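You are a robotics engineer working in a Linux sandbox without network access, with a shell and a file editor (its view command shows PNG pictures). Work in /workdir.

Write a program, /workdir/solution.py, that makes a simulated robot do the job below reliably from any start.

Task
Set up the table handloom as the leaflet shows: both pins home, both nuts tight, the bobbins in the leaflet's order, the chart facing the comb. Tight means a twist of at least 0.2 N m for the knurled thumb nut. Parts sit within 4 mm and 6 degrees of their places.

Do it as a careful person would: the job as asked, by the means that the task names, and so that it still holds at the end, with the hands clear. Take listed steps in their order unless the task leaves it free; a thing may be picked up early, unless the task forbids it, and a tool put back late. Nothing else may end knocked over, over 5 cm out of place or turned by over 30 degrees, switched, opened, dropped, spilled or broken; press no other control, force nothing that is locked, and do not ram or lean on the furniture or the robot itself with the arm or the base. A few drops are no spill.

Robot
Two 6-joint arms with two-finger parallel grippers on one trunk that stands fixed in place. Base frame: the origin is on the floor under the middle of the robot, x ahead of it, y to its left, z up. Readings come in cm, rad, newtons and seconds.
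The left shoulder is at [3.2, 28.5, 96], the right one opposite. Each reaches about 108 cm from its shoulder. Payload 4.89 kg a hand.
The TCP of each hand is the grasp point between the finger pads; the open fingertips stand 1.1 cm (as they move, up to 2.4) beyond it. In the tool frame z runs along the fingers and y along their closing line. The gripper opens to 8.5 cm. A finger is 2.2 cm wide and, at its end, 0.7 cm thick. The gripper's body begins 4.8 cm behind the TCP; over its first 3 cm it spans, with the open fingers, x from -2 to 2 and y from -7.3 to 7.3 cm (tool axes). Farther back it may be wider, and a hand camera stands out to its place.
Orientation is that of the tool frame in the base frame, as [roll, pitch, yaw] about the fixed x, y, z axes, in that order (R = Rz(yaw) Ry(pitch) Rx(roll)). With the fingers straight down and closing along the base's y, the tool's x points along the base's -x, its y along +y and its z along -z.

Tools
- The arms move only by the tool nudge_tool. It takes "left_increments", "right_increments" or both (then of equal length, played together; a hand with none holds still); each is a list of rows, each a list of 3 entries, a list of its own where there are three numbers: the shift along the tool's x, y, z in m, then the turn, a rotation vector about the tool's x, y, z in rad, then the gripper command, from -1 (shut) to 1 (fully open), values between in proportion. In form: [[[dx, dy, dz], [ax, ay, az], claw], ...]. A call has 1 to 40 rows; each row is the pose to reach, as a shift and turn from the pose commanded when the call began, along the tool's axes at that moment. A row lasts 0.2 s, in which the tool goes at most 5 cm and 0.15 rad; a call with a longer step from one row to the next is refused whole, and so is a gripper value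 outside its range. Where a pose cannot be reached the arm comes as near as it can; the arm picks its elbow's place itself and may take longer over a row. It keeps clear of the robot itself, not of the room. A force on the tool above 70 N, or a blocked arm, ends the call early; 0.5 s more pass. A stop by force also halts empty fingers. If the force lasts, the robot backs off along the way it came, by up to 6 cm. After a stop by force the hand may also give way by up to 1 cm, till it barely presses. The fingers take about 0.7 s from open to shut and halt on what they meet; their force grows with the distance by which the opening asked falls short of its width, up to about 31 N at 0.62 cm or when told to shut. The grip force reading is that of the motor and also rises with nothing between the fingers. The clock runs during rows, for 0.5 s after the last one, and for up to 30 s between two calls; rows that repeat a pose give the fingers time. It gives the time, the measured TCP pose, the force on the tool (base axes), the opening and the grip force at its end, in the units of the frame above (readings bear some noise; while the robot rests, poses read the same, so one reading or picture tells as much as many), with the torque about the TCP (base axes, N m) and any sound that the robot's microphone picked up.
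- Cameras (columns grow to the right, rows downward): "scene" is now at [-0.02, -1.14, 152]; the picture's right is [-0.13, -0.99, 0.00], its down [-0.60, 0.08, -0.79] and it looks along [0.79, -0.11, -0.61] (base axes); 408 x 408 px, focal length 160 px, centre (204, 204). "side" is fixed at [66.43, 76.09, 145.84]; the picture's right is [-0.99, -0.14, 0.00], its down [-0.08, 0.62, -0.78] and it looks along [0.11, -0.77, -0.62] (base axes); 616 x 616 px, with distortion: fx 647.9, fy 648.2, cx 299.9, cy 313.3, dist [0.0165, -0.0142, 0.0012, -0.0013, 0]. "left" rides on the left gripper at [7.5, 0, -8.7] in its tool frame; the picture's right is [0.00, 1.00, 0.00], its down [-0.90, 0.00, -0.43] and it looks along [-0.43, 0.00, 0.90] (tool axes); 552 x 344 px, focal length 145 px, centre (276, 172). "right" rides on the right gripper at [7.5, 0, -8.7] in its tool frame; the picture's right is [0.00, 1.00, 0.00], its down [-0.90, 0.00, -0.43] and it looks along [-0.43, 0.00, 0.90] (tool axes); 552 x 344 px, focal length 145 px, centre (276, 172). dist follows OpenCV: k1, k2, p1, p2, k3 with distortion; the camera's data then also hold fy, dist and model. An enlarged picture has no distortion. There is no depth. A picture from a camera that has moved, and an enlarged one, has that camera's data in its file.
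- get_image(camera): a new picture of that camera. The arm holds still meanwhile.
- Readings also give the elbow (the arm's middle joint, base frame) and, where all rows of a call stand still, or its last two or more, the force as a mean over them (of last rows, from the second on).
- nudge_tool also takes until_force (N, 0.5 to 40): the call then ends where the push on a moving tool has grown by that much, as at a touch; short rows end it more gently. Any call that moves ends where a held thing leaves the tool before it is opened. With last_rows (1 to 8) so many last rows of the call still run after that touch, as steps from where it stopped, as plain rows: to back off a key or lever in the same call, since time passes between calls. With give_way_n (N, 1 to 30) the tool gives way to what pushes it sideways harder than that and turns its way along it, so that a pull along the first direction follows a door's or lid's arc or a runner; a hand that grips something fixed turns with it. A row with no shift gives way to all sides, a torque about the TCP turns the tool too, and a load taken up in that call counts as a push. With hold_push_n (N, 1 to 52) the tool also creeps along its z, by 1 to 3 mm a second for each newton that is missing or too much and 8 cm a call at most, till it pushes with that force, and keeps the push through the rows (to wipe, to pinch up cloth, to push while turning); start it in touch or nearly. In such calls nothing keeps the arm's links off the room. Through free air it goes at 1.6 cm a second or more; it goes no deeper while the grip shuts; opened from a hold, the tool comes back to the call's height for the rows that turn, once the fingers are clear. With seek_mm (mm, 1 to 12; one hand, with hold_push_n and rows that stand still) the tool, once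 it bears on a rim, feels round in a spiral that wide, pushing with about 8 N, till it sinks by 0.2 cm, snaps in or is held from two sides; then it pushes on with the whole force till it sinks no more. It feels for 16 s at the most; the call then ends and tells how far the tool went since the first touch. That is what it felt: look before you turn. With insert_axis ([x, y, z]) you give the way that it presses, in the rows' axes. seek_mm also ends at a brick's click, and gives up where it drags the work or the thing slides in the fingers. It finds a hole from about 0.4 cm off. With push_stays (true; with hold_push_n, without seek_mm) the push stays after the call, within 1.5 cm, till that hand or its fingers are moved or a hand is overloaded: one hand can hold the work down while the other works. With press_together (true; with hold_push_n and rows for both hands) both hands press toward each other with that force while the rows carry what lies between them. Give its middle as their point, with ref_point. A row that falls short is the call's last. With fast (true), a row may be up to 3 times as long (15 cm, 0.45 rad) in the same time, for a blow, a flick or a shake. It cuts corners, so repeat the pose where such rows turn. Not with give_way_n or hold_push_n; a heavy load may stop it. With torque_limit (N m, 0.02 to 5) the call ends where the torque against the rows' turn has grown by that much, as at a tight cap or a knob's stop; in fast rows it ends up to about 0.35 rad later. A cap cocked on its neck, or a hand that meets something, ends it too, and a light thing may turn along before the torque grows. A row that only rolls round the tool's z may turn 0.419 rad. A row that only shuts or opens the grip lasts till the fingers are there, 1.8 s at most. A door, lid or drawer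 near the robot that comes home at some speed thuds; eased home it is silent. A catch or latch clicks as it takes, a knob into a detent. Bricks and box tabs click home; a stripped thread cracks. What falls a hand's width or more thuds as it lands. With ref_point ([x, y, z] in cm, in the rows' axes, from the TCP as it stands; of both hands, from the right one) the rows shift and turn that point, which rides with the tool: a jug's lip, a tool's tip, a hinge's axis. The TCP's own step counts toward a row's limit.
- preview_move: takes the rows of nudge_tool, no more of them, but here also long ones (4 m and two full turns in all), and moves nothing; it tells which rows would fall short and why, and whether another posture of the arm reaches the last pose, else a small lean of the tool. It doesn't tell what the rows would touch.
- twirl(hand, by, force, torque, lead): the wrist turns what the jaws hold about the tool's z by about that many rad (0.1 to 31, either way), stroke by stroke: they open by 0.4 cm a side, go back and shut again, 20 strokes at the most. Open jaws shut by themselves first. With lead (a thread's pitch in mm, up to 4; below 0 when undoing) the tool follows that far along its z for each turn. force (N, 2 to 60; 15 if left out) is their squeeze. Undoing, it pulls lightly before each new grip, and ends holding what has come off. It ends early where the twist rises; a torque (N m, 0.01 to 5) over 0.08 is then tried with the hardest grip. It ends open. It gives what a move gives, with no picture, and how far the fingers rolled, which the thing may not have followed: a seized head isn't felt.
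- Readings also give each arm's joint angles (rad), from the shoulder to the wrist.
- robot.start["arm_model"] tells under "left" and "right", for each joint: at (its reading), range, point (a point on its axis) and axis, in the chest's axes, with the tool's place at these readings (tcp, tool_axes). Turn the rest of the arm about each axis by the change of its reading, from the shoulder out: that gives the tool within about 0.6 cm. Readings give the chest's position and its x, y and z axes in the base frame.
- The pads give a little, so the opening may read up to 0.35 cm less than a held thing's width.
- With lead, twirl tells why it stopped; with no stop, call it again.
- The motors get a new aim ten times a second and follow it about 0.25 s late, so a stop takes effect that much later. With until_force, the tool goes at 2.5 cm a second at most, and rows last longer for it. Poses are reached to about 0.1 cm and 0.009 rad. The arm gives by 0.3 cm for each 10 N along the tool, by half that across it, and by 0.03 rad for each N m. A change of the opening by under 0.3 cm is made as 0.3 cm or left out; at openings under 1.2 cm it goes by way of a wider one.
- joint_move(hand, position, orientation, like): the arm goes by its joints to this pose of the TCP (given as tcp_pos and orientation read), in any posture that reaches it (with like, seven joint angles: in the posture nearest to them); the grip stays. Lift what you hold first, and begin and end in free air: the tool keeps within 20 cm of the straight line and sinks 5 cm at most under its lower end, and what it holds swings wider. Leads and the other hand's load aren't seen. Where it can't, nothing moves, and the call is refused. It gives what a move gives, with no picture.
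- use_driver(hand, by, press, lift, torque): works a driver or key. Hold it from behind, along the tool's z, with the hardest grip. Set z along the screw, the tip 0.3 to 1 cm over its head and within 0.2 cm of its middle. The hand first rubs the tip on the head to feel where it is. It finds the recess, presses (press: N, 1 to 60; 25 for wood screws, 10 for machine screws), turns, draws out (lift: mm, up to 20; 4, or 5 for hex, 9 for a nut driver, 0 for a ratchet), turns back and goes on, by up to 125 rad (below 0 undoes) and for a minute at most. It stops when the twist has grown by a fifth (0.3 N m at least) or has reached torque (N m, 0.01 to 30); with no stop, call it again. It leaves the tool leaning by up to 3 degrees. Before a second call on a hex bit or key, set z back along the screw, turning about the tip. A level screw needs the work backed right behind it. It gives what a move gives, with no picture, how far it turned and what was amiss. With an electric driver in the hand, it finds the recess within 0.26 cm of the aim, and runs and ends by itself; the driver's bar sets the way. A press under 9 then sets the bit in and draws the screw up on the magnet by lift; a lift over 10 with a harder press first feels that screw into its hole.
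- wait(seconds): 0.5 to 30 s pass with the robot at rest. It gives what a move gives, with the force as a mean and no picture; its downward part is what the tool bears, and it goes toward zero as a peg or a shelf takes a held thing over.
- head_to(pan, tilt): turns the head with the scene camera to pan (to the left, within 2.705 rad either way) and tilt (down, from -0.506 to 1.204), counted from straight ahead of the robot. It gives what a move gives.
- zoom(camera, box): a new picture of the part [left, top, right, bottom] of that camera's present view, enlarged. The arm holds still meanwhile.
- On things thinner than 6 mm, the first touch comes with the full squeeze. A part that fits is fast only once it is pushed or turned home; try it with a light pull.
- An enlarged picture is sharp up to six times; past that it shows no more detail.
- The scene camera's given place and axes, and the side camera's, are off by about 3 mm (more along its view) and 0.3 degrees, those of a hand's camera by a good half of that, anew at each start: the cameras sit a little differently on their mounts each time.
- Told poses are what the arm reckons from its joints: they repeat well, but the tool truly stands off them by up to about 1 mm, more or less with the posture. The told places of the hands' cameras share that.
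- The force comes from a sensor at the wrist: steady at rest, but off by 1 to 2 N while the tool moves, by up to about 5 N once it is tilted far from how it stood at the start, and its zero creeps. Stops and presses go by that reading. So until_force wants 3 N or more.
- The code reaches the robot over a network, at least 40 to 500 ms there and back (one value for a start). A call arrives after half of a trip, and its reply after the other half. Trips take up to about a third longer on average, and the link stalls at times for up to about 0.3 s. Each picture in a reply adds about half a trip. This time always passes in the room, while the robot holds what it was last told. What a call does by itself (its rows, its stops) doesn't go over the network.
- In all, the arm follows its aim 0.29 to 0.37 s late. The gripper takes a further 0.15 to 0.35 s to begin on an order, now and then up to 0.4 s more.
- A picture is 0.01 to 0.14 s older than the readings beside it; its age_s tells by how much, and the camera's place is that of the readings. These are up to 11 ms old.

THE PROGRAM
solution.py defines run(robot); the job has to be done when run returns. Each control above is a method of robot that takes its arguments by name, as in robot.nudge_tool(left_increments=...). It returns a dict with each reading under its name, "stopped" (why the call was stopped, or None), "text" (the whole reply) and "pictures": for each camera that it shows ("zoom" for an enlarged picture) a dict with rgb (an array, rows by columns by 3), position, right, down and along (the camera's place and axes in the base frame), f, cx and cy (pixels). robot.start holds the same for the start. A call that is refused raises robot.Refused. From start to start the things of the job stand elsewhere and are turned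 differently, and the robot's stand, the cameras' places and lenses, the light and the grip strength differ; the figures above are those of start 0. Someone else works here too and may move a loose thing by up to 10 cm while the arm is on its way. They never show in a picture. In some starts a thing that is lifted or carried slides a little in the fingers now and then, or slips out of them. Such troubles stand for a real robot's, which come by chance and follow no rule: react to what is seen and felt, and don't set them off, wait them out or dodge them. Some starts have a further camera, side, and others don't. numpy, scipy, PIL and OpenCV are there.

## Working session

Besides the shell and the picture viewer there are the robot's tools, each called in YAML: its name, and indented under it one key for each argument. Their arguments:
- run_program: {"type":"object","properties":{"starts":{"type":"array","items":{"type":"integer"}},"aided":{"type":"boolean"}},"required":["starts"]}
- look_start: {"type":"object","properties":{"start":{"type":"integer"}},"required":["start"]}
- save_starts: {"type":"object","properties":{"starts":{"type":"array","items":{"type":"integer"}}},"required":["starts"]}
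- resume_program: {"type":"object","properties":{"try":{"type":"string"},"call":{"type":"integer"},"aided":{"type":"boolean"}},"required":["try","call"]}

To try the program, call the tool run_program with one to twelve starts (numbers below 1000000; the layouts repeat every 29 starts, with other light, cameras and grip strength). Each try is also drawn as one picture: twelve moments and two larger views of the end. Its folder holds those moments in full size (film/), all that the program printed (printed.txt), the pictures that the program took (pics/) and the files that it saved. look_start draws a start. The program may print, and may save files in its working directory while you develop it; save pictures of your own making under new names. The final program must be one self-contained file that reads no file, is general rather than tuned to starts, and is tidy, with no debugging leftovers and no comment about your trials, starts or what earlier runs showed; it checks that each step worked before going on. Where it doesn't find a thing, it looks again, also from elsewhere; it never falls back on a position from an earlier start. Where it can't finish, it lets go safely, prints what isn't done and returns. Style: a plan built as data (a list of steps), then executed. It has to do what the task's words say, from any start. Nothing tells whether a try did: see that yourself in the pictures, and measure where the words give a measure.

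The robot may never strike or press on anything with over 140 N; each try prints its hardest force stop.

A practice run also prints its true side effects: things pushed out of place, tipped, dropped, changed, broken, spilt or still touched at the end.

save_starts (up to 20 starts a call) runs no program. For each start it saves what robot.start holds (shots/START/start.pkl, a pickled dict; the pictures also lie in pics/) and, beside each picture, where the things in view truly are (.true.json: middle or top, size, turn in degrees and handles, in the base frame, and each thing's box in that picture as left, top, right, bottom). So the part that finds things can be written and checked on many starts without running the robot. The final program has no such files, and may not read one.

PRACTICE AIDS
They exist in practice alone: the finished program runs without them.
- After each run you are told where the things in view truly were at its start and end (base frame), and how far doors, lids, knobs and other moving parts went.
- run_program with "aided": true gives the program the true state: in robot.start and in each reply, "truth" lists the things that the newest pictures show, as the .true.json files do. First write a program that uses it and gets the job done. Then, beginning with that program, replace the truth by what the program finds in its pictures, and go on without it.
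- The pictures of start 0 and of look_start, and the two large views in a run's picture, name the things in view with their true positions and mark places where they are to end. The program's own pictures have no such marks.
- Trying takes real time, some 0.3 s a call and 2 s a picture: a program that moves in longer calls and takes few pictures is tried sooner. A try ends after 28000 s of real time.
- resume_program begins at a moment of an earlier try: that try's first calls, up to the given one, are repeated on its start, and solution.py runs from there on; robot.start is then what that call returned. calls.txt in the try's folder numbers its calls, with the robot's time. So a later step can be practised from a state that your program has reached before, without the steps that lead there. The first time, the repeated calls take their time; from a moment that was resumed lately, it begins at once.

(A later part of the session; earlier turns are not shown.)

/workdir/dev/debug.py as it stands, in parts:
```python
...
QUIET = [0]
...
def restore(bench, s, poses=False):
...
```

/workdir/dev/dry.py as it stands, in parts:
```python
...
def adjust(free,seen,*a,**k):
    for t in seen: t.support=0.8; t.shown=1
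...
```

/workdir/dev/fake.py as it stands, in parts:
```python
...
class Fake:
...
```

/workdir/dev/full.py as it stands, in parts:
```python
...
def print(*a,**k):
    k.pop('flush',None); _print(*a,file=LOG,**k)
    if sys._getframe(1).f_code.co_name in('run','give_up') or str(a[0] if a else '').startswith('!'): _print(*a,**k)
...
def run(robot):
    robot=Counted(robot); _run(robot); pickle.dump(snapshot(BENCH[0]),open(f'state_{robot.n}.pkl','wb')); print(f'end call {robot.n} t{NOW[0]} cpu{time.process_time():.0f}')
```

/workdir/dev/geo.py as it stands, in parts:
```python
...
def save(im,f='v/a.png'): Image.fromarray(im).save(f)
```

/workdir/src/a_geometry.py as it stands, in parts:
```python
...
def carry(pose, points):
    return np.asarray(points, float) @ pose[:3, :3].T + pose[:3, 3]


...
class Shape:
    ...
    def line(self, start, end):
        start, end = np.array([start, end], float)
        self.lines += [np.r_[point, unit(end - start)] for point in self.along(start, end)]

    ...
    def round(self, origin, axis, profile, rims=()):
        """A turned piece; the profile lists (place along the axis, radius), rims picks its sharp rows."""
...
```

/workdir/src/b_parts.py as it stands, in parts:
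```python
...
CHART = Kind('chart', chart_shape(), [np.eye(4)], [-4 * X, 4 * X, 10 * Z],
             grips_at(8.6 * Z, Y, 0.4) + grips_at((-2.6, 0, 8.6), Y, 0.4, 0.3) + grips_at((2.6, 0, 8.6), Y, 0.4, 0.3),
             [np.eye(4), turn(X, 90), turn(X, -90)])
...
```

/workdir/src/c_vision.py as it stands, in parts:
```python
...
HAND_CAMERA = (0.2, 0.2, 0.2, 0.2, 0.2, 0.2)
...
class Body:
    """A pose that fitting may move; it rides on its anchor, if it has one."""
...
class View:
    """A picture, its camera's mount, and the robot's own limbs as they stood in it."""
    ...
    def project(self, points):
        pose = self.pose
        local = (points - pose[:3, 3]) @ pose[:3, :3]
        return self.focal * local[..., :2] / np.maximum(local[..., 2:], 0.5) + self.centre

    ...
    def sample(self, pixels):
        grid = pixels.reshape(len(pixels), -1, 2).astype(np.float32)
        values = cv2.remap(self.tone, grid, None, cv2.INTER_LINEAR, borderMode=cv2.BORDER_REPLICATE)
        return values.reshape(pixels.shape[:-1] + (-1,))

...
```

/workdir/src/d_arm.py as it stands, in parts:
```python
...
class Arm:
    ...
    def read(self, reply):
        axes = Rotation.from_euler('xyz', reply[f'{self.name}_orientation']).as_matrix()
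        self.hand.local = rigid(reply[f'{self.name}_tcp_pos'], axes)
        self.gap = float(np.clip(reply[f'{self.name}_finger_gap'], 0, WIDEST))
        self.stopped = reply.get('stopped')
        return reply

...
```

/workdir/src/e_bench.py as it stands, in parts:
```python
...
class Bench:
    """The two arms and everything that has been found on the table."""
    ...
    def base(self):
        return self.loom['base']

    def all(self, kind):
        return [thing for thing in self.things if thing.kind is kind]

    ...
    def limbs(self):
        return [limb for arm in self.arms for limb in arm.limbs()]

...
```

run_program:
  starts: [0,7,16,20]

```text
start 0: the program ran to its end; ended at 479 s after 290 calls; force stops 0; side effects: none; picture: runs/017_start0/film.png
truly, at the start (base frame, cm): loom base middle [80.5, -7.0, 76.6], turned -90.0 degrees; locking pin middle [68.1, 30.1, 75.4], turned -5.0 degrees; loom upright middle [89.7, 17.3, 85.7], turned -95.0 degrees; locking pin middle [67.0, 16.7, 75.4], turned -5.0 degrees; loom upright middle [90.7, 30.3, 85.7], turned -95.0 degrees; warp beam middle [80.1, -33.9, 76.7], turned 5.0 degrees; warp beam middle [80.5, -38.9, 76.7], turned 5.0 degrees; head rail middle [85.1, -28.7, 77.4], turned 1.0 degrees; heddle rod middle [88.6, -49.2, 75.9], turned -159.0 degrees; red wool bobbin middle [73.7, 20.9, 76.4], turned -95.0 degrees; blue wool bobbin middle [73.3, 16.6, 76.4], turned -95.0 degrees; yellow wool bobbin middle [74.4, 29.7, 76.4], turned -95.0 degrees; cream wool bobbin middle [74.8, 34.1, 76.4], turned -95.0 degrees; green wool bobbin middle [73.0, 12.2, 76.4], turned -95.0 degrees; black wool bobbin middle [74.1, 25.3, 76.4], turned -95.0 degrees; carpet chart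 middle [82.0, 28.5, 79.6], turned -95.0 degrees
truly, at the end (base frame, cm): loom base middle [81.7, -7.0, 76.6], turned -90.0 degrees; locking pin middle [80.6, -17.5, 77.3], turned -91.0 degrees; loom upright middle [81.7, 3.4, 86.9], turned -90.0 degrees; locking pin middle [80.7, 3.5, 77.3], turned -90.0 degrees; loom upright middle [81.7, -17.5, 86.9], turned -90.0 degrees; warp beam middle [80.1, -33.9, 76.7], turned 5.0 degrees; warp beam middle [80.5, -38.9, 76.7], turned 5.0 degrees; head rail middle [85.1, -28.7, 77.4], turned 1.0 degrees; heddle rod middle [88.6, -49.2, 75.9], turned -159.0 degrees; red wool bobbin middle [73.7, 20.9, 76.4], turned -95.0 degrees; blue wool bobbin middle [73.3, 16.6, 76.4], turned -95.0 degrees; yellow wool bobbin middle [74.4, 29.7, 76.4], turned -95.0 degrees; cream wool bobbin middle [74.8, 34.1, 76.4], turned -95.0 degrees; green wool bobbin middle [73.0, 12.2, 76.4], turned -95.0 degrees; black wool bobbin middle [74.1, 25.3, 76.4], turned -95.0 degrees; carpet chart middle [87.8, -7.1, 80.8], turned -90.0 degrees
[call 116-133 t271] put the chart in place: the chart is not in its seat
[call 149-153 t300] put the chart in place: the chart is not where it was
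[call 169-195 t356] put the chart in place: the chart does not go in
[call 211-232 t403] put the chart in place: the chart is not in its seat
[call 248-252 t431] put the chart in place: the chart is not where it was
[call 268-272 t458] put the chart in place: the chart is not where it was
not done: put the chart in place; put the lower beam in place; put the front rod in place; put the back rod in place; put the upper beam in place; put the head rail in place; put the left nut in place; tighten the left nut; put the right nut in place; tighten the right nut; put the bobbin 6 in place; put the bobbin 5 in place; put the bobbin 4 in place; put the bobbin 3 in place; put the bobbin 2 in place; put the bobbin 1 in place; inspect the loom
end call 290 t478.7 cpu51

start 7: the program ran to its end; ended at 481 s after 353 calls; force stops 0; side effects: none; picture: runs/017_start7/film.png
truly, at the start (base frame, cm): loom base middle [73.3, 3.6, 76.6], turned -88.0 degrees; locking pin middle [63.0, 40.0, 75.4], turned 0.0 degrees; loom upright middle [85.5, 29.0, 85.7], turned -90.0 degrees; locking pin middle [63.0, 26.5, 75.4], turned 0.0 degrees; loom upright middle [85.5, 42.0, 85.7], turned -90.0 degrees; warp beam middle [74.6, -23.1, 76.7], turned 4.0 degrees; warp beam middle [74.8, -28.1, 76.7], turned 3.0 degrees; head rail middle [77.6, -15.0, 76.3], turned 33.0 degrees; heddle rod middle [73.4, -46.1, 75.4], turned -126.0 degrees; red wool bobbin middle [69.3, 31.3, 76.4], turned -90.0 degrees; blue wool bobbin middle [69.3, 26.9, 76.4], turned -90.0 degrees; yellow wool bobbin middle [69.3, 40.1, 76.4], turned -90.0 degrees; cream wool bobbin middle [69.3, 44.5, 76.4], turned -90.0 degrees; green wool bobbin middle [69.3, 22.5, 76.4], turned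 -90.0 degrees; black wool bobbin middle [69.3, 35.7, 76.4], turned -90.0 degrees; carpet chart middle [77.0, 39.5, 79.6], turned -90.0 degrees
truly, at the end (base frame, cm): loom base middle [73.4, 3.6, 76.6], turned -89.0 degrees; locking pin middle [72.7, -6.8, 77.3], turned -89.0 degrees; loom upright middle [73.1, 14.1, 86.9], turned -88.0 degrees; locking pin middle [72.1, 14.1, 77.3], turned -88.0 degrees; loom upright middle [73.7, -6.9, 86.9], turned -88.0 degrees; warp beam middle [71.3, 3.5, 82.5], turned -88.0 degrees; warp beam middle [71.3, 3.6, 92.9], turned -88.0 degrees; head rail middle [78.2, -16.2, 76.8], turned 41.0 degrees; heddle rod middle [75.5, 3.7, 87.9], turned 91.0 degrees; red wool bobbin middle [69.3, 31.3, 76.4], turned -90.0 degrees; blue wool bobbin middle [69.3, 26.9, 76.4], turned -90.0 degrees; yellow wool bobbin middle [69.3, 40.1, 76.4], turned -90.0 degrees; cream wool bobbin middle [69.3, 44.5, 76.4], turned -90.0 degrees; green wool bobbin middle [69.3, 22.5, 76.4], turned -90.0 degrees; black wool bobbin middle [69.3, 35.7, 76.4], turned -90.0 degrees; carpet chart middle [79.0, 3.7, 80.8], turned -88.0 degrees
[call 228-231 t421] put the head rail in place: the head rail is not where it was
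! lost head rail 0.28/7.3 at [ 78.2  -15.45  76.05]
[call 251-251 t427] put the head rail in place: no grip gets at the head rail
[call 271-271 t439] put the head rail in place: no grip gets at the head rail
[call 291-291 t447] put the head rail in place: no grip gets at the head rail
[call 311-311 t455] put the head rail in place: no grip gets at the head rail
[call 331-331 t463] put the head rail in place: no grip gets at the head rail
not done: put the head rail in place; put the left nut in place; tighten the left nut; put the right nut in place; tighten the right nut; put the bobbin 6 in place; put the bobbin 5 in place; put the bobbin 4 in place; put the bobbin 3 in place; put the bobbin 2 in place; put the bobbin 1 in place; inspect the loom
end call 353 t481.2 cpu64

start 16: the program ran to its end; ended at 1251 s after 786 calls; force stops 0; side effects: none; picture: runs/017_start16/film.png
truly, at the start (base frame, cm): loom base middle [86.7, -8.9, 76.6], turned -94.0 degrees; locking pin middle [68.0, 30.0, 75.4], turned 0.0 degrees; loom upright middle [90.5, 19.0, 85.7], turned -90.0 degrees; locking pin middle [68.0, 16.5, 75.4], turned 0.0 degrees; loom upright middle [90.5, 32.0, 85.7], turned -90.0 degrees; warp beam middle [78.1, -35.7, 76.7], turned 1.0 degrees; warp beam middle [78.2, -40.7, 76.7], turned 1.0 degrees; head rail middle [78.0, -29.7, 77.4], turned 1.0 degrees; heddle rod middle [78.3, -49.2, 76.1], turned 1.0 degrees; red wool bobbin middle [74.3, 21.3, 76.4], turned -90.0 degrees; blue wool bobbin middle [74.3, 16.9, 76.4], turned -90.0 degrees; yellow wool bobbin middle [74.3, 30.1, 76.4], turned -90.0 degrees; cream wool bobbin middle [74.3, 34.5, 76.4], turned -90.0 degrees; green wool bobbin middle [74.3, 12.5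, 76.4], turned -90.0 degrees; black wool bobbin middle [74.3, 25.7, 76.4], turned -90.0 degrees; carpet chart middle [82.0, 29.5, 79.6], turned -90.0 degrees
truly, at the end (base frame, cm): loom base middle [84.1, -6.7, 76.6], turned -85.0 degrees; locking pin middle [83.9, -17.2, 77.3], turned -86.0 degrees; loom upright middle [83.2, 3.8, 86.9], turned -86.0 degrees; locking pin middle [81.9, 3.7, 77.4], turned -86.0 degrees; loom upright middle [85.0, -17.1, 86.9], turned -85.0 degrees; warp beam middle [82.0, -6.9, 82.5], turned -85.0 degrees; warp beam middle [82.0, -6.9, 92.9], turned -85.0 degrees; head rail middle [84.1, -6.7, 97.6], turned -85.0 degrees; heddle rod middle [82.1, -6.9, 87.9], turned -85.0 degrees; red wool bobbin middle [74.3, 21.3, 76.4], turned -90.0 degrees; blue wool bobbin middle [74.3, 16.9, 76.4], turned -90.0 degrees; yellow wool bobbin middle [74.3, 30.1, 76.4], turned -90.0 degrees; cream wool bobbin middle [74.3, 34.5, 76.4], turned -90.0 degrees; green wool bobbin middle [74.2, 12.5, 76.4], turned -90.0 degrees; black wool bobbin middle [74.3, 25.7, 76.4], turned -90.0 degrees; carpet chart middle [89.7, -6.2, 80.8], turned -85.0 degrees
[call 137-154 t301] put the chart in place: the chart is not in its seat
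[call 174-178 t331] put the chart in place: the chart is not where it was
[call 198-220 t383] put the chart in place: the chart is not in its seat
[call 276-283 t469] put the lower beam in place: the beam slipped out of the fingers
! lost beam 0.80/1.7 at [ 78.07 -35.65  79.71]
[call 377-384 t653] put the head rail in place: the head rail slipped out of the fingers
! lost head rail 0.70/2.7 at [ 78.03 -29.6   80.38]
[call 423-457 t810] put the left nut in place: no grip takes the nut to its seat
[call 477-511 t909] put the left nut in place: no grip takes the nut to its seat
[call 531-557 t981] put the left nut in place: the left hand has no clear way
[call 577-611 t1080] put the left nut in place: no grip takes the nut to its seat
[call 664-664 t1169] tighten the left nut: no hand gets at the left nut
[call 684-684 t1181] tighten the left nut: no hand gets at the left nut
[call 704-704 t1192] tighten the left nut: no hand gets at the left nut
[call 724-724 t1203] tighten the left nut: no hand gets at the left nut
[call 744-744 t1215] tighten the left nut: no hand gets at the left nut
[call 764-764 t1226] tighten the left nut: no hand gets at the left nut
not done: tighten the left nut; put the right nut in place; tighten the right nut; put the bobbin 6 in place; put the bobbin 5 in place; put the bobbin 4 in place; put the bobbin 3 in place; put the bobbin 2 in place; put the bobbin 1 in place; inspect the loom
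end call 786 t1251.1 cpu154

start 20: the program ran to its end; ended at 463 s after 338 calls; force stops 0; side effects: none; picture: runs/017_start20/film.png
truly, at the start (base frame, cm): loom base middle [75.5, -2.0, 76.6], turned -90.0 degrees; locking pin middle [63.5, 34.3, 75.4], turned -1.0 degrees; loom upright middle [85.8, 22.9, 85.7], turned -91.0 degrees; locking pin middle [63.3, 20.8, 75.4], turned -1.0 degrees; loom upright middle [86.1, 35.9, 85.7], turned -91.0 degrees; warp beam middle [74.5, -29.0, 76.7], turned 0.0 degrees; warp beam middle [74.5, -34.0, 76.7], turned 0.0 degrees; head rail middle [73.8, -21.6, 77.4], turned 165.0 degrees; heddle rod middle [75.0, -47.1, 74.9], turned 1.0 degrees; red wool bobbin middle [69.7, 25.5, 76.4], turned -91.0 degrees; blue wool bobbin middle [69.6, 21.1, 76.4], turned -91.0 degrees; yellow wool bobbin middle [69.8, 34.3, 76.4], turned -91.0 degrees; cream wool bobbin middle [69.9, 38.7, 76.4], turned -91.0 degrees; green wool bobbin middle [69.5, 16.7, 76.4], turned -91.0 degrees; black wool bobbin middle [69.7, 29.9, 76.4], turned -91.0 degrees; carpet chart middle [77.5, 33.5, 79.6], turned -91.0 degrees
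truly, at the end (base frame, cm): loom base middle [75.7, -2.0, 76.6], turned -90.0 degrees; locking pin middle [74.6, -12.5, 77.3], turned -91.0 degrees; loom upright middle [75.7, 8.4, 86.9], turned -90.0 degrees; locking pin middle [74.7, 8.4, 77.3], turned -90.0 degrees; loom upright middle [75.6, -12.5, 86.9], turned -90.0 degrees; warp beam middle [74.5, -29.0, 76.7], turned 0.0 degrees; warp beam middle [74.5, -34.0, 76.7], turned 0.0 degrees; head rail middle [73.8, -21.6, 77.4], turned 165.0 degrees; heddle rod middle [75.0, -47.1, 74.9], turned 1.0 degrees; red wool bobbin middle [69.7, 25.5, 76.4], turned -91.0 degrees; blue wool bobbin middle [69.6, 21.1, 76.4], turned -91.0 degrees; yellow wool bobbin middle [69.8, 34.3, 76.4], turned -91.0 degrees; cream wool bobbin middle [69.9, 38.7, 76.4], turned -91.0 degrees; green wool bobbin middle [69.5, 16.7, 76.4], turned -91.0 degrees; black wool bobbin middle [69.7, 29.9, 76.4], turned -91.0 degrees; carpet chart middle [63.9, 0.1, 79.0], turned 90.0 degrees
[call 128-145 t248] put the chart in place: the chart is not in its seat
[call 161-179 t286] put the chart in place: the chart is not in its seat
[call 195-199 t307] put the chart in place: the chart is not where it was
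[call 215-245 t354] put the chart in place: the chart does not go in
[call 261-280 t392] put the chart in place: the chart does not go in
[call 296-315 t429] put the chart in place: the chart does not go in
not done: put the chart in place; put the lower beam in place; put the front rod in place; put the back rod in place; put the upper beam in place; put the head rail in place; put the left nut in place; tighten the left nut; put the right nut in place; tighten the right nut; put the bobbin 6 in place; put the bobbin 5 in place; put the bobbin 4 in place; put the bobbin 3 in place; put the bobbin 2 in place; put the bobbin 1 in place; inspect the loom
end call 338 t463.2 cpu53
```

```bash
cd /workdir; awk '/== put the left upright/,/== put the left pin/' runs/017_start0/log.txt | cut -c1-250 | head -14; awk '/== put the chart/{n++} n==1' runs/017_start0/log.txt | cut -c1-300 | head -20
```

```text
== put the left upright in place call 29 t66.4 cpu27
 > close_in t73.9 left
  fit3 upright 0.69/2.0 d[ 0.01 -0.03  0.04][ 0.1 -0.1  0.2]
  t84.6 left -> [89.34 17.41 94.32][180.   15.1 175.7] err[-0.01 -0.    0.  ] F[0.6, -0.1, 1.5] gap3.0 
 > line_up t88.6 left left upright
  fit4 base 0.64/6.8 d[ 0.01 -0.   -0.06][-0.   0.1 -0.1]; upright 0.78/6.1 d[-0.01  0.05  0.03][ 0.  -0.   0.2]
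  t97.2 left -> [80.25  3.46 95.3 ][-179.9   14.9  179.8] err[-0.   -0.03  0.22] F[-1.1, 0.2, 3.8] gap1.59 
 > check_seated t102.3 left left upright upright
  fit5 base 0.67/7.4 d[-0.03  0.02  0.09][-0. -0. -0.]; upright 0.76/6.7 d[-0.09  0.03  0.01][ 0.  -0.2  0.4]
  misplaced 0.09
  fit6 upright 0.76/6.7 d[-0.02 -0.    0.02][ 0.1 -0.2  0.4]
== put the right upright in place call 47 t102.3 cpu28
 > close_in t102.3 left
  fit7 upright 0.72/2.0 d[ 0.05 -0.02  0.03][ 0.   0.1 -0.1]
== put the chart in place call 116 t236.7 cpu34
 > close_in t236.7 left
  fit23 chart 0.71/1.2 d[0.01 0.01 0.06][-0.  -0.1 -0. ]
  t251.0 left -> [82.28 31.55 84.55][179.9  15.   85.7] err[-0.03 -0.05  0.01] F[-0.1, -0.6, 0.5] gap1.76 
 > line_up t255.2 left chart
  fit24 base 0.62/5.9 d[-0.01  0.11  0.06][ 0.  -0.1  0.1]; chart 0.75/4.5 d[ 0.02  0.08 -0.04][ 0.  -0.1 -0.1]
  t266.0 left -> [86.29 -4.05 85.58][-179.9   15.2   89.8] err[0.08 0.07 0.17] F[0.6, -0.9, 1.5] gap0.41 stopped in row 9 (left hand): the force on the tool changed by as much as was asked; the commanded pose now lies on the row's line, as far along as the tool got
 > check_seated t270.6 left chart chart
  fit25 base 0.57/6.8 d[ 0.02 -0.13 -0.03][ 0.   0.1 -0.1]; chart 0.58/4.6 d[ 0.34 -0.16 -0.19][0.1 1.1 1.5]
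  misplaced 0.51
put the chart in place: the chart is not in its seat
== find the parts and read the leaflet call 133 t270.6 cpu36
  stock base0.63/7.1 tray0.53/6.5 rack0.56/6.2 leaf0.73/5.7 upri0.75/7.1 upri0.71/7.3 char0.62/5.3 comb0.61/6.6 bobb0.83/7.4 bobb0.84/7.5 bobb0.82/7.4 bobb0.77/7.2 bobb0.83/7.2 bobb0.80/7.3 pin0.69/5.7 pin0.74/5.4 nut0.80/6.9 nut0.83/5.0 head0.78/8.3 beam0.83/6.0 beam0.80/5.7 rod0.79/6.5 rod0.79/6.5
```

View /workdir/runs/017_start0/fit025.jpg

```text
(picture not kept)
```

```bash
cd /workdir; for s in 7 16 20; do echo "--- $s"; awk '/== put the chart/{p=1} /== find|== put the lower/{p=0} p' runs/017_start$s/log.txt | grep -v '>' | sed 's/stopped in row.*/STOP/' | cut -c1-200 | head -26; done
```

```text
--- 7
== put the chart in place call 126 t225.9 cpu34
  fit24 chart 0.68/1.1 d[-0.25 -0.01  0.08][-0.   0.6  1.2]
  fit25 base 0.59/5.7 d[-0.09  0.2  -0.02][ 0.  -0.1  0.1]; chart 0.71/4.6 d[-0.11  0.15 -0.01][ 0.1 -0.4  0.5]
  fit26 base 0.57/7.0 d[-0.02 -0.16 -0.06][ 0.  -0.  -0.1]; chart 0.76/4.8 d[-0.07 -0.14 -0.07][ 0.2 -0.4 -0.5]
  misplaced 0.12
  fit27 chart 0.75/4.9 d[ 0.05 -0.03  0.04][ 0.2 -0.4 -0.2]
--- 16
== put the chart in place call 137 t267.2 cpu35
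  fit27 chart 0.39/1.2 d[ 0.16 -0.06 -0.04][ 0.1 -0.1 -1.5]
  fit28 base 0.61/6.0 d[ 0.35  0.16 -0.03][ 0.  -0.1  0. ]; chart 0.67/4.6 d[0.05 0.15 0.02][ 0.1 -0.2 -0.3]
  fit29 base 0.57/6.9 d[-0.03 -0.12  0.01][-0.1  0.  -0. ]; chart 0.72/4.8 d[ 0.06 -0.13 -0.07][ 0.6 -0.7  1.5]
  misplaced 0.32
put the chart in place: the chart is not in its seat
== put the chart in place call 174 t311.4 cpu38
  fit30 chart 0.24/2.1 d[0.62 0.37 0.24][-4.6 -7.5  4.7]
put the chart in place: the chart is not where it was
== put the chart in place call 198 t340.4 cpu40
  fit31 chart 0.41/1.4 d[0.45 0.41 0.07][-3.  -5.5  3. ]
  fit32 base 0.35/5.5 d[0.   0.3  0.01][ 0.1 -0.3 -0.3]; chart 0.56/4.1 d[ 0.05 -0.17 -0.1 ][ 1.8 -0.5  0.3]
  fit33 base 0.34/5.7 d[ 0.07 -0.16 -0.05][-0.   0.1 -0.2]; chart 0.51/4.1 d[-0.07  0.1   0.02][-1.6  0.4 -0.2]
  fit34 base 0.34/7.0 d[ 0.47 -0.14  0.07][-0.   0.2  0.2]; chart 0.65/4.2 d[ 0.36 -0.05  0.47][ 0.5 -4.6 -0.2]
  misplaced 0.67
put the chart in place: the chart is not in its seat
== put the chart in place call 240 t392.8 cpu44
  fit35 chart 0.60/1.2 d[-0.25 -0.04  0.15][-0.7  4.1  5.1]
  fit36 base 0.46/5.4 d[-0.07  0.1   0.1 ][0.  0.  1.1]; chart 0.68/4.3 d[-0.05 -0.02 -0.24][0.9 0.3 0.2]
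  fit37 base 0.50/5.4 d[0.16 0.   0.05][-0.  -0.1  0.5]; chart 0.62/4.4 d[ 0.02  0.05 -0.16][ 0.   0.4 -0.2]
  fit38 base 0.56/5.5 d[0.32 0.06 0.04][ 0.  -0.   0.1]; chart 0.63/4.5 d[-0.01  0.05 -0.06][ 0.1 -0.2  0.3]
  fit39 base 0.58/5.5 d[ 0.03 -0.06 -0.12][-0.   0.  -0.1]; chart 0.62/4.4 d[ 0.04 -0.06  0.26][-0.2 -0.5  0.1]
  fit40 base 0.57/5.5 d[-0.04 -0.01 -0.08][0. 0. 0.]; chart 0.66/4.2 d[-0.03  0.01  0.25][ 0.1 -0.1 -0.1]
  fit41 base 0.56/6.6 d[0.   0.11 0.04][-0.   0.   0.1]; chart 0.76/4.1 d[0.06 0.09 0.03][-0.1 -0.8 -0.2]
  misplaced 0.19
  fit42 chart 0.75/4.1 d[0.06 0.02 0.06][ 0.  -0.5 -0.2]
--- 20
== put the chart in place call 128 t219.0 cpu35
  fit25 chart 0.69/1.2 d[-0.1   0.11  0.06][ 0.1 -0.1  0.1]
  fit26 base 0.62/5.8 d[-0.1   0.22  0.07][-0.  -0.1  0. ]; chart 0.76/4.3 d[ 0.01  0.01 -0.1 ][ 0.   0.  -0.4]
  fit27 base 0.62/6.9 d[-0.02 -0.12 -0.03][-0. -0. -0.]; chart 0.74/4.7 d[ 0.02 -0.09 -0.46][ 0.2 -0.7  0. ]
  misplaced 0.45
put the chart in place: the chart is not in its seat
== put the chart in place call 161 t257.3 cpu38
  fit28 chart 0.77/1.1 d[0.18 0.4  0.65][ 3.7 -0.3  1.4]
  fit29 base 0.64/5.7 d[ 0.   -0.   -0.03][-0.  -0.1 -0.1]; chart 0.80/4.4 d[-0.02 -0.03  0.07][0.3 0.  0.2]
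  fit30 base 0.61/7.0 d[ 0.01  0.06 -0.02][ 0.  -0.1  0.1]; chart 0.74/4.6 d[ 0.01  0.05 -0.42][-0.  -0.6 -0.5]
  misplaced 0.36
put the chart in place: the chart is not in its seat
== put the chart in place call 195 t294.7 cpu41
  fit31 chart 0.75/1.2 d[0.11 0.49 1.18][ 4.3 -0.7  0.3]
put the chart in place: the chart is not where it was
== put the chart in place call 215 t315.4 cpu43
  fit32 chart 0.79/1.1 d[-0.    0.22  0.8 ][-3.1 -0.7 -2.4]
  fit33 base 0.63/5.7 d[ 0.08  0.18 -0.08][-0.  -0.1 -0.3]; chart 0.73/4.4 d[-0.01 -0.14  0.15][ 2.5 -0.4  0.5]
  fit34 base 0.67/2.9 d[ 0.01  0.07 -0.01][-0. -0. -0.]; chart 0.77/2.9 d[-0.01  0.08  0.09][-0.1  0.3 -0.4]
  fit35 base 0.64/5.7 d[-0.   -0.09 -0.01][ 0.  0. -0.]; chart 0.73/4.3 d[ 0.03 -0.09 -0.01][ 0.1 -0.1  0.5]
  fit36 base 0.66/2.9 d[-0.    0.11 -0.  ][-0. -0. -0.]; chart 0.74/2.9 d[-0.03  0.08  0.06][-0.1  0.1 -0.5]
put the chart in place: the chart does not go in
== put the chart in place call 261 t363.5 cpu46
  fit37 base 0.63/5.8 d[-0.03  0.16 -0.09][-0.  -0.1 -0. ]; chart 0.73/4.4 d[ 0.02 -0.11 -0.07][-0.1  0.1  0.6]
  fit38 base 0.64/5.7 d[ 0.02 -0.01  0.  ][ 0.  0. -0.]; chart 0.72/4.3 d[-0.    0.02  0.  ][-0.1 -0.1 -0.1]
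  fit39 base 0.62/5.8 d[-0.02  0.06 -0.01][0.  0.  0.1]; chart 0.73/4.4 d[-0.02  0.05 -0.02][-0.1 -0.1  0.1]
```

```bash
cd /workdir; awk '/== put the head rail/{p=1} p' runs/017_start7/log.txt | cut -c1-330 | head -10; echo; awk '/== stand/{p=1} /== put/{p=0} p' runs/017_start16/log.txt | cut -c1-250;  awk '/== put the left nut/{p=1} p' runs/017_start16/log.txt | sed 's/stopped in row.*/STOP/'| cut -c1-200 | head -14; grep -n SOUND runs/017_*/log.txt | head -5; grep -h slipped -B3 runs/017_start16/log.txt | cut -c1-330
```

```text
== put the head rail in place call 228 t409.4 cpu47
 > close_in t409.4 right
  fit46 head rail 0.24/2.4 d[ 0.49 -0.12  0.03][-5.3 -2.5  0.9]
put the head rail in place: the head rail is not where it was
== find the parts and read the leaflet call 231 t421.0 cpu49
! lost head rail 0.28/7.3 at [ 78.2  -15.45  76.05]
  stock base0.61/6.6 tray0.45/6.6 rack0.52/6.2 leaf0.66/5.7 upri0.72/6.2 upri0.67/6.5 char0.71/4.7 comb0.53/6.4 bobb0.74/7.2 bobb0.73/7.0 bobb0.74/7.1 bobb0.78/5.7 bobb0.77/5.4 bobb0.72/5.4 pin0.62/5.7 pin0.62/5.5 nut0.73/7.4 nut0.74/8.2 beam0.68/5.4 beam0.59/5.5 rod0.59/5.4 rod0.65/6.3 head0.71/7.6 missing []
== put the head rail in place call 251 t427.4 cpu54
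put the head rail in place: no grip gets at the head rail
== find the parts and read the leaflet call 251 t427.4 cpu55

== stand the base within reach call 33 t68.2 cpu27
 > close_in t68.2 right
  fit3 base 0.63/2.9 d[0.06 0.01 0.01][-0.  -0.1 -0.1]
  t81.9 right -> [81.11 -8.44 78.24][-180.     0.1  176.5] err[ 0.01 -0.   -0.09] F[0.3, 0.1, 0.5] gap6.12 
  t88.0 right -> [76.6  -7.39 78.18][-179.6   -0.3 -174.3] err[ 0.01  0.04 -0.03] F[1.9, -1.4, 0.7] gap4.77 
  fit4 base 0.62/2.9 d[ 0.33  0.05 -0.03][ 0.  -0.  -0.2]
== put the left nut in place call 423 t705.2 cpu69
 > close_in t713.5 left
  fit65 nut 0.66/2.8 d[ 0.   -0.48  0.12][0.  0.1 0. ]
  t725.4 left -> [87.79 12.76 77.72][180.   0. -75.] err[-0.02 -0.08 -0.01] F[-0.5, 0.0, 0.2] gap3.99 
 > lay_down t729.7 left
 > hand_over t729.7 left
 > lay_down t729.7 left
  t753.9 left -> [69.93  0.   76.9 ][180.   -0.1 180. ] err[-0.02  0.05  0.21] F[0.1, -0.2, 0.4] gap2.64 STOP
 > close_in t758.6 left
  fit66 nut 0.66/2.6 d[ 0.07  0.09 -0.  ][ -0.4 -12.3   0. ]
  t767.8 left -> [69.65  0.15 76.71][-179.6   12.3  179.9] err[-0.06 -0.01 -0.02] F[0.0, 0.5, -0.1] gap4.05 
 > lay_down t771.9 left
 > hand_over t771.9 left
 > lay_down t771.9 left
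 > close_in t447.4 right
  fit43 beam 0.80/1.7 d[-0.06 -0.01  0.15][0.1 0.5 0. ]
  t464.8 right -> [ 81.29 -35.58  78.28][-180.    -0.5 -178.9] err[-0.06 -0.04 -0.02] F[1.6, 0.3, -0.1] gap3.6 
put the lower beam in place: the beam slipped out of the fingers
--
 > close_in t633.2 right
  fit60 head rail 0.70/2.7 d[-0.01 -0.01  0.03][0.  0.4 0. ]
  t648.6 right -> [ 78.03 -29.59  77.74][ 179.5   -0.3 -178.8] err[-0.01 -0.02  0.  ] F[0.8, 0.1, 0.4] gap3.93 
put the head rail in place: the head rail slipped out of the fingers
```

```bash
cd /workdir; python3 -c "
import cv2,numpy as np
a=cv2.imread('runs/017_start7/stock_0.jpg'); b=cv2.imread('runs/017_start7/stock_231.jpg'); print(a.shape,b.shape)
c=cv2.imread('runs/017_start7/fit046.jpg'); print(c.shape)
h=a.shape[0]
cv2.imwrite('/tmp/a.jpg',cv2.resize(a,None,fx=.35,fy=.35,interpolation=cv2.INTER_AREA))
"; for s in 0 16; do echo "-- $s"; awk '/== put the left pin/{p=1} /== put the chart/{p=0} p' runs/017_start$s/log.txt | grep -v ' > [a-z_]* t' | sed 's/stopped in row.*/STOP/; s/-> .* err/err/' | cut -c1-170; done
```

```text
(2198, 1700, 3) (2198, 1700, 3)
(344, 555, 3)
-- 0
== put the left pin in place call 65 t136.4 cpu29
  fit11 pin 0.74/1.7 d[-0.03 -0.06  0.06][-0.1 -0.  -0.1]
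  t149.8 left err[ 0.02 -0.06  0.01] F[-0.3, 1.2, 1.1] gap3.0 
  fit12 base 0.60/6.7 d[ 0.11  0.07 -0.04][ 0.1 -0.   0. ]; pin 0.76/4.8 d[ 0.09  0.05 -0.07][0.  0.  0.1]
  t166.1 left err[-0.02  0.01  0.07] F[-2.2, -0.1, 0.2] gap1.59 
  fit13 base 0.63/6.9 d[-0.03 -0.02  0.09][-0.  -0.  -0.4]; pin 0.73/5.3 d[-0.16 -0.04 -0.08][-1.4  0.4 -0.3]
  misplaced 0.16
  fit14 pin 0.72/5.3 d[-0.08 -0.01 -0.05][-0.1 -0.1  0.1]
== put the right pin in place call 82 t170.5 cpu31
  fit15 pin 0.73/1.7 d[-0.01 -0.04  0.04][ 0.  -0.  -0.2]
  t184.4 left err[ 0.08 -0.    0.03] F[0.0, 0.2, 0.7] gap3.0 
  fit16 base 0.57/5.9 d[ 0.02  0.04 -0.07][-0.  0. -0.]; pin 0.70/4.0 d[ 0.09  0.08 -0.11][-0.   0.1  0.5]
  t201.2 left err[-0.05  0.   -0.02] F[-3.2, -0.5, 1.4] gap1.59 
  fit17 base 0.60/6.8 d[-0.03 -0.06  0.06][-0.  -0.   0.1]; pin 0.73/5.3 d[-0.11 -0.02 -0.12][2.5 0.1 0.4]
  misplaced 0.20
  fit18 pin 0.67/5.4 d[-0.06 -0.01 -0.09][-0.  -0.4  0. ]
== put the comb in place call 99 t205.6 cpu32
  fit19 comb 0.74/2.5 d[-0.03 -0.02  0.06][ 0.  -0.1 -0. ]
  t219.3 left err[ 0.01  0.02 -0.05] F[-0.7, -0.8, 0.6] gap3.0 
  fit20 base 0.60/6.6 d[ 0.01  0.01 -0.01][0.1 0.  0.1]; comb 0.79/5.8 d[-0.03  0.05 -0.05][ 0.1 -0.4 -0.1]
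  t232.3 left err[ 0.01 -0.02  0.07] F[-1.1, -0.8, 4.1] gap1.59 
  fit21 base 0.58/7.3 d[ 0.06  0.   -0.12][-0.   0.1 -0.1]; comb 0.62/7.0 d[-0.03 -0.01 -0.09][-0.3  0.2  0.1]
  misplaced 0.12
  fit22 comb 0.64/7.0 d[-0.06 -0.03 -0.02][ 0.1 -0.2  0.1]
-- 16
== put the left pin in place call 78 t158.2 cpu30
  fit13 pin 0.69/1.7 d[-0.09 -0.41  0.03][-0.1 -0.  -0.3]
  t172.2 left err[-0.02 -0.09  0.02] F[-0.1, 0.1, -0.8] gap3.0 
  fit14 base 0.57/6.8 d[0.23 0.1  0.02][ 0.1 -0.  -0. ]; pin 0.70/4.0 d[ 0.13  0.11 -0.06][ 0.1 -0.1  0.5]
  t188.6 left err[-0.18 -0.   -0.02] F[0.0, 1.0, -0.7] gap1.59 STOP
  fit15 base 0.59/7.0 d[-0.19 -0.09  0.08][-0.  -0.  -0.2]; pin 0.76/5.3 d[-0.22  0.    0.02][0.5 0.5 0.3]
  misplaced 0.20
  fit16 pin 0.75/5.3 d[-0.1   0.06 -0.04][ 0.1 -0.1 -0.1]
== put the right pin in place call 95 t193.3 cpu31
  fit17 pin 0.74/1.7 d[-0.05 -0.41  0.04][ 0.  -0.  -0.1]
  t207.4 left err[ 0.   -0.03  0.02] F[0.0, -0.3, -1.1] gap2.97 
  fit18 base 0.50/6.3 d[ 0.    0.09 -0.03][ 0.   0.1 -0. ]; pin 0.68/3.9 d[0.14 0.08 0.  ][-0.1  0.2  0.1]
  t224.0 left err[-0.04 -0.04  0.02] F[-0.7, 1.1, -1.1] gap1.59 
  fit19 base 0.51/7.0 d[-0.11 -0.09  0.08][-0. -0. -0.]; pin 0.77/5.3 d[-0.12 -0.02 -0.02][ 3.4 -1.4 -0.7]
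  misplaced 0.22
  fit20 pin 0.68/5.6 d[-0.02  0.04 -0.06][-0.  -0.3 -0.3]
== put the comb in place call 112 t228.5 cpu32
  fit21 comb 0.77/2.5 d[-0.09 -0.09  0.04][-0.  -0.1 -0.4]
  t242.5 left err[ 0.07 -0.01  0.07] F[0.7, 1.0, -0.2] gap2.97 
  fit22 base 0.52/6.8 d[ 0.17 -0.   -0.01][0.  0.  0.1]; comb 0.43/6.0 d[-0.03  0.08 -0.58][ 0.4 -0.5 -0.1]
  fit23 base 0.56/6.7 d[-0.17  0.01  0.08][ 0.  0. -0.]; comb 0.63/6.1 d[-0.16 -0.03 -0.5 ][-0.1  0.1  0. ]
  fit24 base 0.55/6.7 d[ 0.02 -0.02  0.03][ 0. -0. -0.]; comb 0.66/6.2 d[ 0.03 -0.02 -0.03][-0.   0.1 -0. ]
  t262.1 left err[-0.11  0.03  0.17] F[-0.3, 0.7, 3.0] gap1.59 
  fit25 base 0.56/7.4 d[ 0.07  0.02 -0.17][-0. -0. -0.]; comb 0.69/7.1 d[ 0.08  0.   -0.23][ 0.2 -0.2 -0.2]
  misplaced 0.12
  fit26 comb 0.69/7.1 d[-0.07  0.   -0.01][ 0.1 -0.3  0.1]
```

View /workdir/runs/017_start7/fit046.jpg

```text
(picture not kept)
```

```bash
cd /workdir; grep -E '^==|^  fit' runs/017_start7/log.txt | awk '/^==/{n=$4" "$5} /^  fit/{printf "%s:%s ", $1, n}' | cut -c1-900; python3 - <<'EOF'
import cv2,numpy as np
ims=[]
for k in (4,17,29,33,37,41,44):
    try:
        a=cv2.imread(f'/workdir/runs/017_start7/fit{k:03d}.jpg'); a=a[100:400,-200:]; cv2.putText(a,str(k),(5,20),0,.6,(0,0,255),2); ims.append(a)
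    except Exception as e: print(k,e)
cv2.imwrite('/tmp/a.jpg',np.hstack([i for i in ims if i.shape[0]==300]))
EOF
```

```text
fit1:cameras call fit2:cameras call fit3:left upright fit4:left upright fit5:left upright fit6:left upright fit7:left upright fit8:right upright fit9:right upright fit10:right upright fit11:right upright fit12:left pin fit13:left pin fit14:left pin fit15:left pin fit16:right pin fit17:right pin fit18:right pin fit19:right pin fit20:comb in fit21:comb in fit22:comb in fit23:comb in fit24:chart in fit25:chart in fit26:chart in fit27:chart in fit28:lower beam fit29:lower beam fit30:lower beam fit31:lower beam fit32:lower beam fit33:front rod fit34:front rod fit35:front rod fit36:front rod fit37:back rod fit38:back rod fit39:back rod fit40:back rod fit41:upper beam fit42:upper beam fit43:upper beam fit44:upper beam fit45:upper beam fit46:head rail 
```

View /tmp/a.jpg

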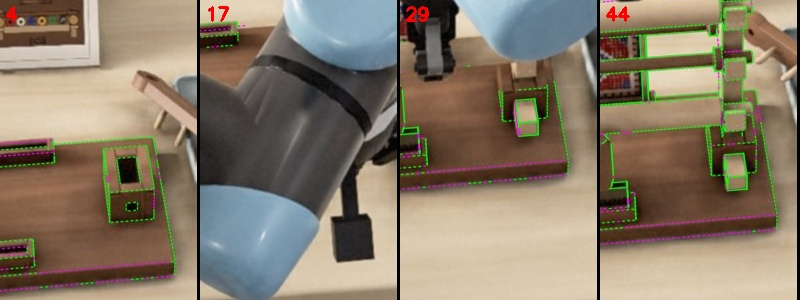

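```bash
cd /workdir; ls runs/017_start16 | grep -v -E 'fit|state|stock'; sed -n '281,284p' runs/017_start16/calls.txt | cut -c1-420; grep -E '^ *(383|384)' runs/017_start16/calls.txt | cut -c1-300; ls runs/017_start16/pics | head -4; cat > dev/v.py <<'EOF'
exec(open('/workdir/dev/base.py').read())
from fake import Fake
from PIL import Image
def pics_of(run):
    out=[]
    for j in sorted(glob.glob(f'/workdir/runs/{run}/pics/*.json')):
        if j.endswith('true.json'): continue
        d=json.load(open(j)); d['file']=j[:-4]+'png'; out.append(d)
    return out
EOF
cat runs/017_start16/pics/$(ls runs/017_start16/pics | grep json | tail -1); cat dev/t9.py; grep -A12 'def ortho' dev/geo.py
```

```text
calls.txt
film
film.png
log.txt
pics
printed.txt
solution.py
281 464.8 s nudge_tool
282 467.1 s nudge_tool
283 468.9 s nudge_tool
284 471.3 s nudge_tool
383 650.8 s nudge_tool
384 652.8 s nudge_tool
000_left.json
000_left.png
000_right.json
000_right.png
{"position": [0.26, -1.25, 152.82], "right": [-0.1395, -0.9902, 0.0], "down": [-0.5281, 0.0744, -0.8459], "along": [0.8376, -0.118, -0.5333], "f": 798.5, "cx": -110.0, "cy": -105.2, "age_s": 0.042}import sys,glob,pickle
for _f in sorted(glob.glob('/workdir/src/[a-d]*.py')): exec(compile(open(_f).read(),_f,'exec'),globals())
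np.set_printoptions(precision=3,suppress=True,linewidth=160)
class R: pass
r=R(); r.start=pickle.load(open('shots/1/start.pkl','rb'))
for n,s in(('left',1),('right',-1)):
    a=Arm(r,n,s); p=a.posture(a.pose); print(p[:4],r.start[n+'_joint angles'],p.forearm[:3,3],r.start[n+'_elbow'],p.wrist[:3,3],carry(p.wrist,[0,-13.4,-10]),carry(p.forearm,[0,0,39.2]))
a=Arm(r,'left',1)
print(a.posture(shift(62,12,105)@DOWN@turn(Z,-90))[:4],a.posture(shift(62,12,105)@DOWN@turn(Z,90))[:4])
a=Arm(r,'right',-1)
T=shift(60,-16,110)@rigid(axes=np.eye(3))
import json
c=json.load(open('runs/006_start0/pics/008_zoom.json')); C=rigid(c['position'],np.column_stack([c['right'],c['down'],c['along']])); T=C@inverse(LENS); print(T[:3,3],a.posture(T)[:4])
print(len(hand_shape(2.0).skin),[len(k.grips) for k in (UPRIGHT,PIN,COMB,CHART,BEAM,RAIL,NUT,BOBBIN)],len(base_shape().skin),len(UPRIGHT.shape.skin))
def ortho(c,o,ex,ey,xr,yr,s=40,grid=1.0,gamma=0.7):
    ex=np.array(ex,float);ey=np.array(ey,float)
    xs=np.arange(xr[0],xr[1],1/s); ys=np.arange(yr[1],yr[0],-1/s)
    X,Y=np.meshgrid(xs,ys); P=np.array(o)+X[...,None]*ex+Y[...,None]*ey
    uv=proj(c,P).astype(np.float32)-0.5
    im=cv2.remap(c['rgb'],uv[...,0],uv[...,1],cv2.INTER_CUBIC)
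    im=(255*(im/255.)**gamma).astype(np.uint8); ov=im.copy()
    for x in np.arange(np.ceil(xr[0]/grid)*grid,xr[1],grid):
        u=int(round((x-xr[0])*s)); cv2.line(ov,(u,0),(u,im.shape[0]),(0,255,255),1)
    for y in np.arange(np.ceil(yr[0]/grid)*grid,yr[1],grid):
        v=int(round((yr[1]-y)*s)); cv2.line(ov,(0,v),(im.shape[1],v),(0,255,255),1)
    im=cv2.addWeighted(im,0.7,ov,0.3,0)
    for x in np.arange(np.ceil(xr[0]/grid)*grid,xr[1],grid):
```

```bash
cd /workdir; cat >> dev/v.py <<'EOF'
_P={}
def load_fit(run,k):
    """bench and views as they were just before fit k"""
    s=pickle.load(open(f'/workdir/runs/{run}/fit{k:03d}.pkl','rb')); st=int(run.split('start')[1])
    f=Fake(st%29); bench=Bench(f); restore(bench,s,poses=True)
    if run not in _P: _P[run]=pics_of(run)
    views=[]
    for key,mount,free in s['views']:
        d=next(d for d in _P[run] if np.allclose(d['position'],key[0],atol=.011) and abs(d['f']-key[1])<.11 and abs(d['cx']-key[2])<.11 and abs(d['cy']-key[3])<.11 and (st:=1) and int(os.path.basename(d['file'])[:3])>=s.get('pic',0))
        cands=[e for e in _P[run] if all(np.allclose(e[q],d[q],atol=.011) for q in('position','f','cx','cy'))]
        t=os.path.getmtime(f'/workdir/runs/{run}/fit{k:03d}.pkl'); d=cands[0] if len(cands)==1 else min(cands,key=lambda e:abs(os.path.getmtime(e['file'])-t))
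        views.append(View(dict(d,rgb=np.float32(Image.open(d['file']).convert('RGB'))),Body(mount,HAND_CAMERA),bench.limbs())); views[-1].free=free
    return bench,views,[bench.things[i] for i in s['free']],[bench.things[i] for i in s['seen']]
def rect(view,pose,xr,zr,s=36,y=0):
    xs=np.arange(xr[0],xr[1],1/s); zs=np.arange(zr[1],zr[0],-1/s); G=np.stack(np.broadcast_arrays(xs[None],y,zs[:,None]),-1)
    im=view.sample(view.project(carry(pose,G.reshape(-1,3))).reshape(len(zs),len(xs),2))**2-6; im=(255*(np.clip(im,0,255)/255)**.7).astype(np.uint8)
    for x in range(math.ceil(xr[0]),math.ceil(xr[1])): cv2.line(im,(round((x-xr[0])*s),0),(round((x-xr[0])*s),8),(0,255,255))
    for z in range(math.ceil(zr[0]),math.ceil(zr[1])): cv2.line(im,(0,round((zr[1]-z)*s)),(8,round((zr[1]-z)*s)),(0,255,255))
    return im
EOF
cat > /tmp/e.py <<'EOF'
exec(open('/workdir/dev/v.py').read()); QUIET[0]=1
ims=[]
for run,k in(('017_start0',24),('017_start7',27),('017_start16',28),('017_start20',26)):
    b,v,free,seen=load_fit(run,k); c=b.all(CHART)[0]; adjust(free+[x.mount for x in v if x.free],seen,v,b.things)
    ims.append(rect(v[2],c.pose,(-5,5),(-1,11),y=-.2))
save('/tmp/a.png',np.hstack(ims)) if 0 else cv2.imwrite('/tmp/a.png',np.hstack(ims)[...,::-1])
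EOF
python3 /tmp/e.py
```

```text
(no output)
```

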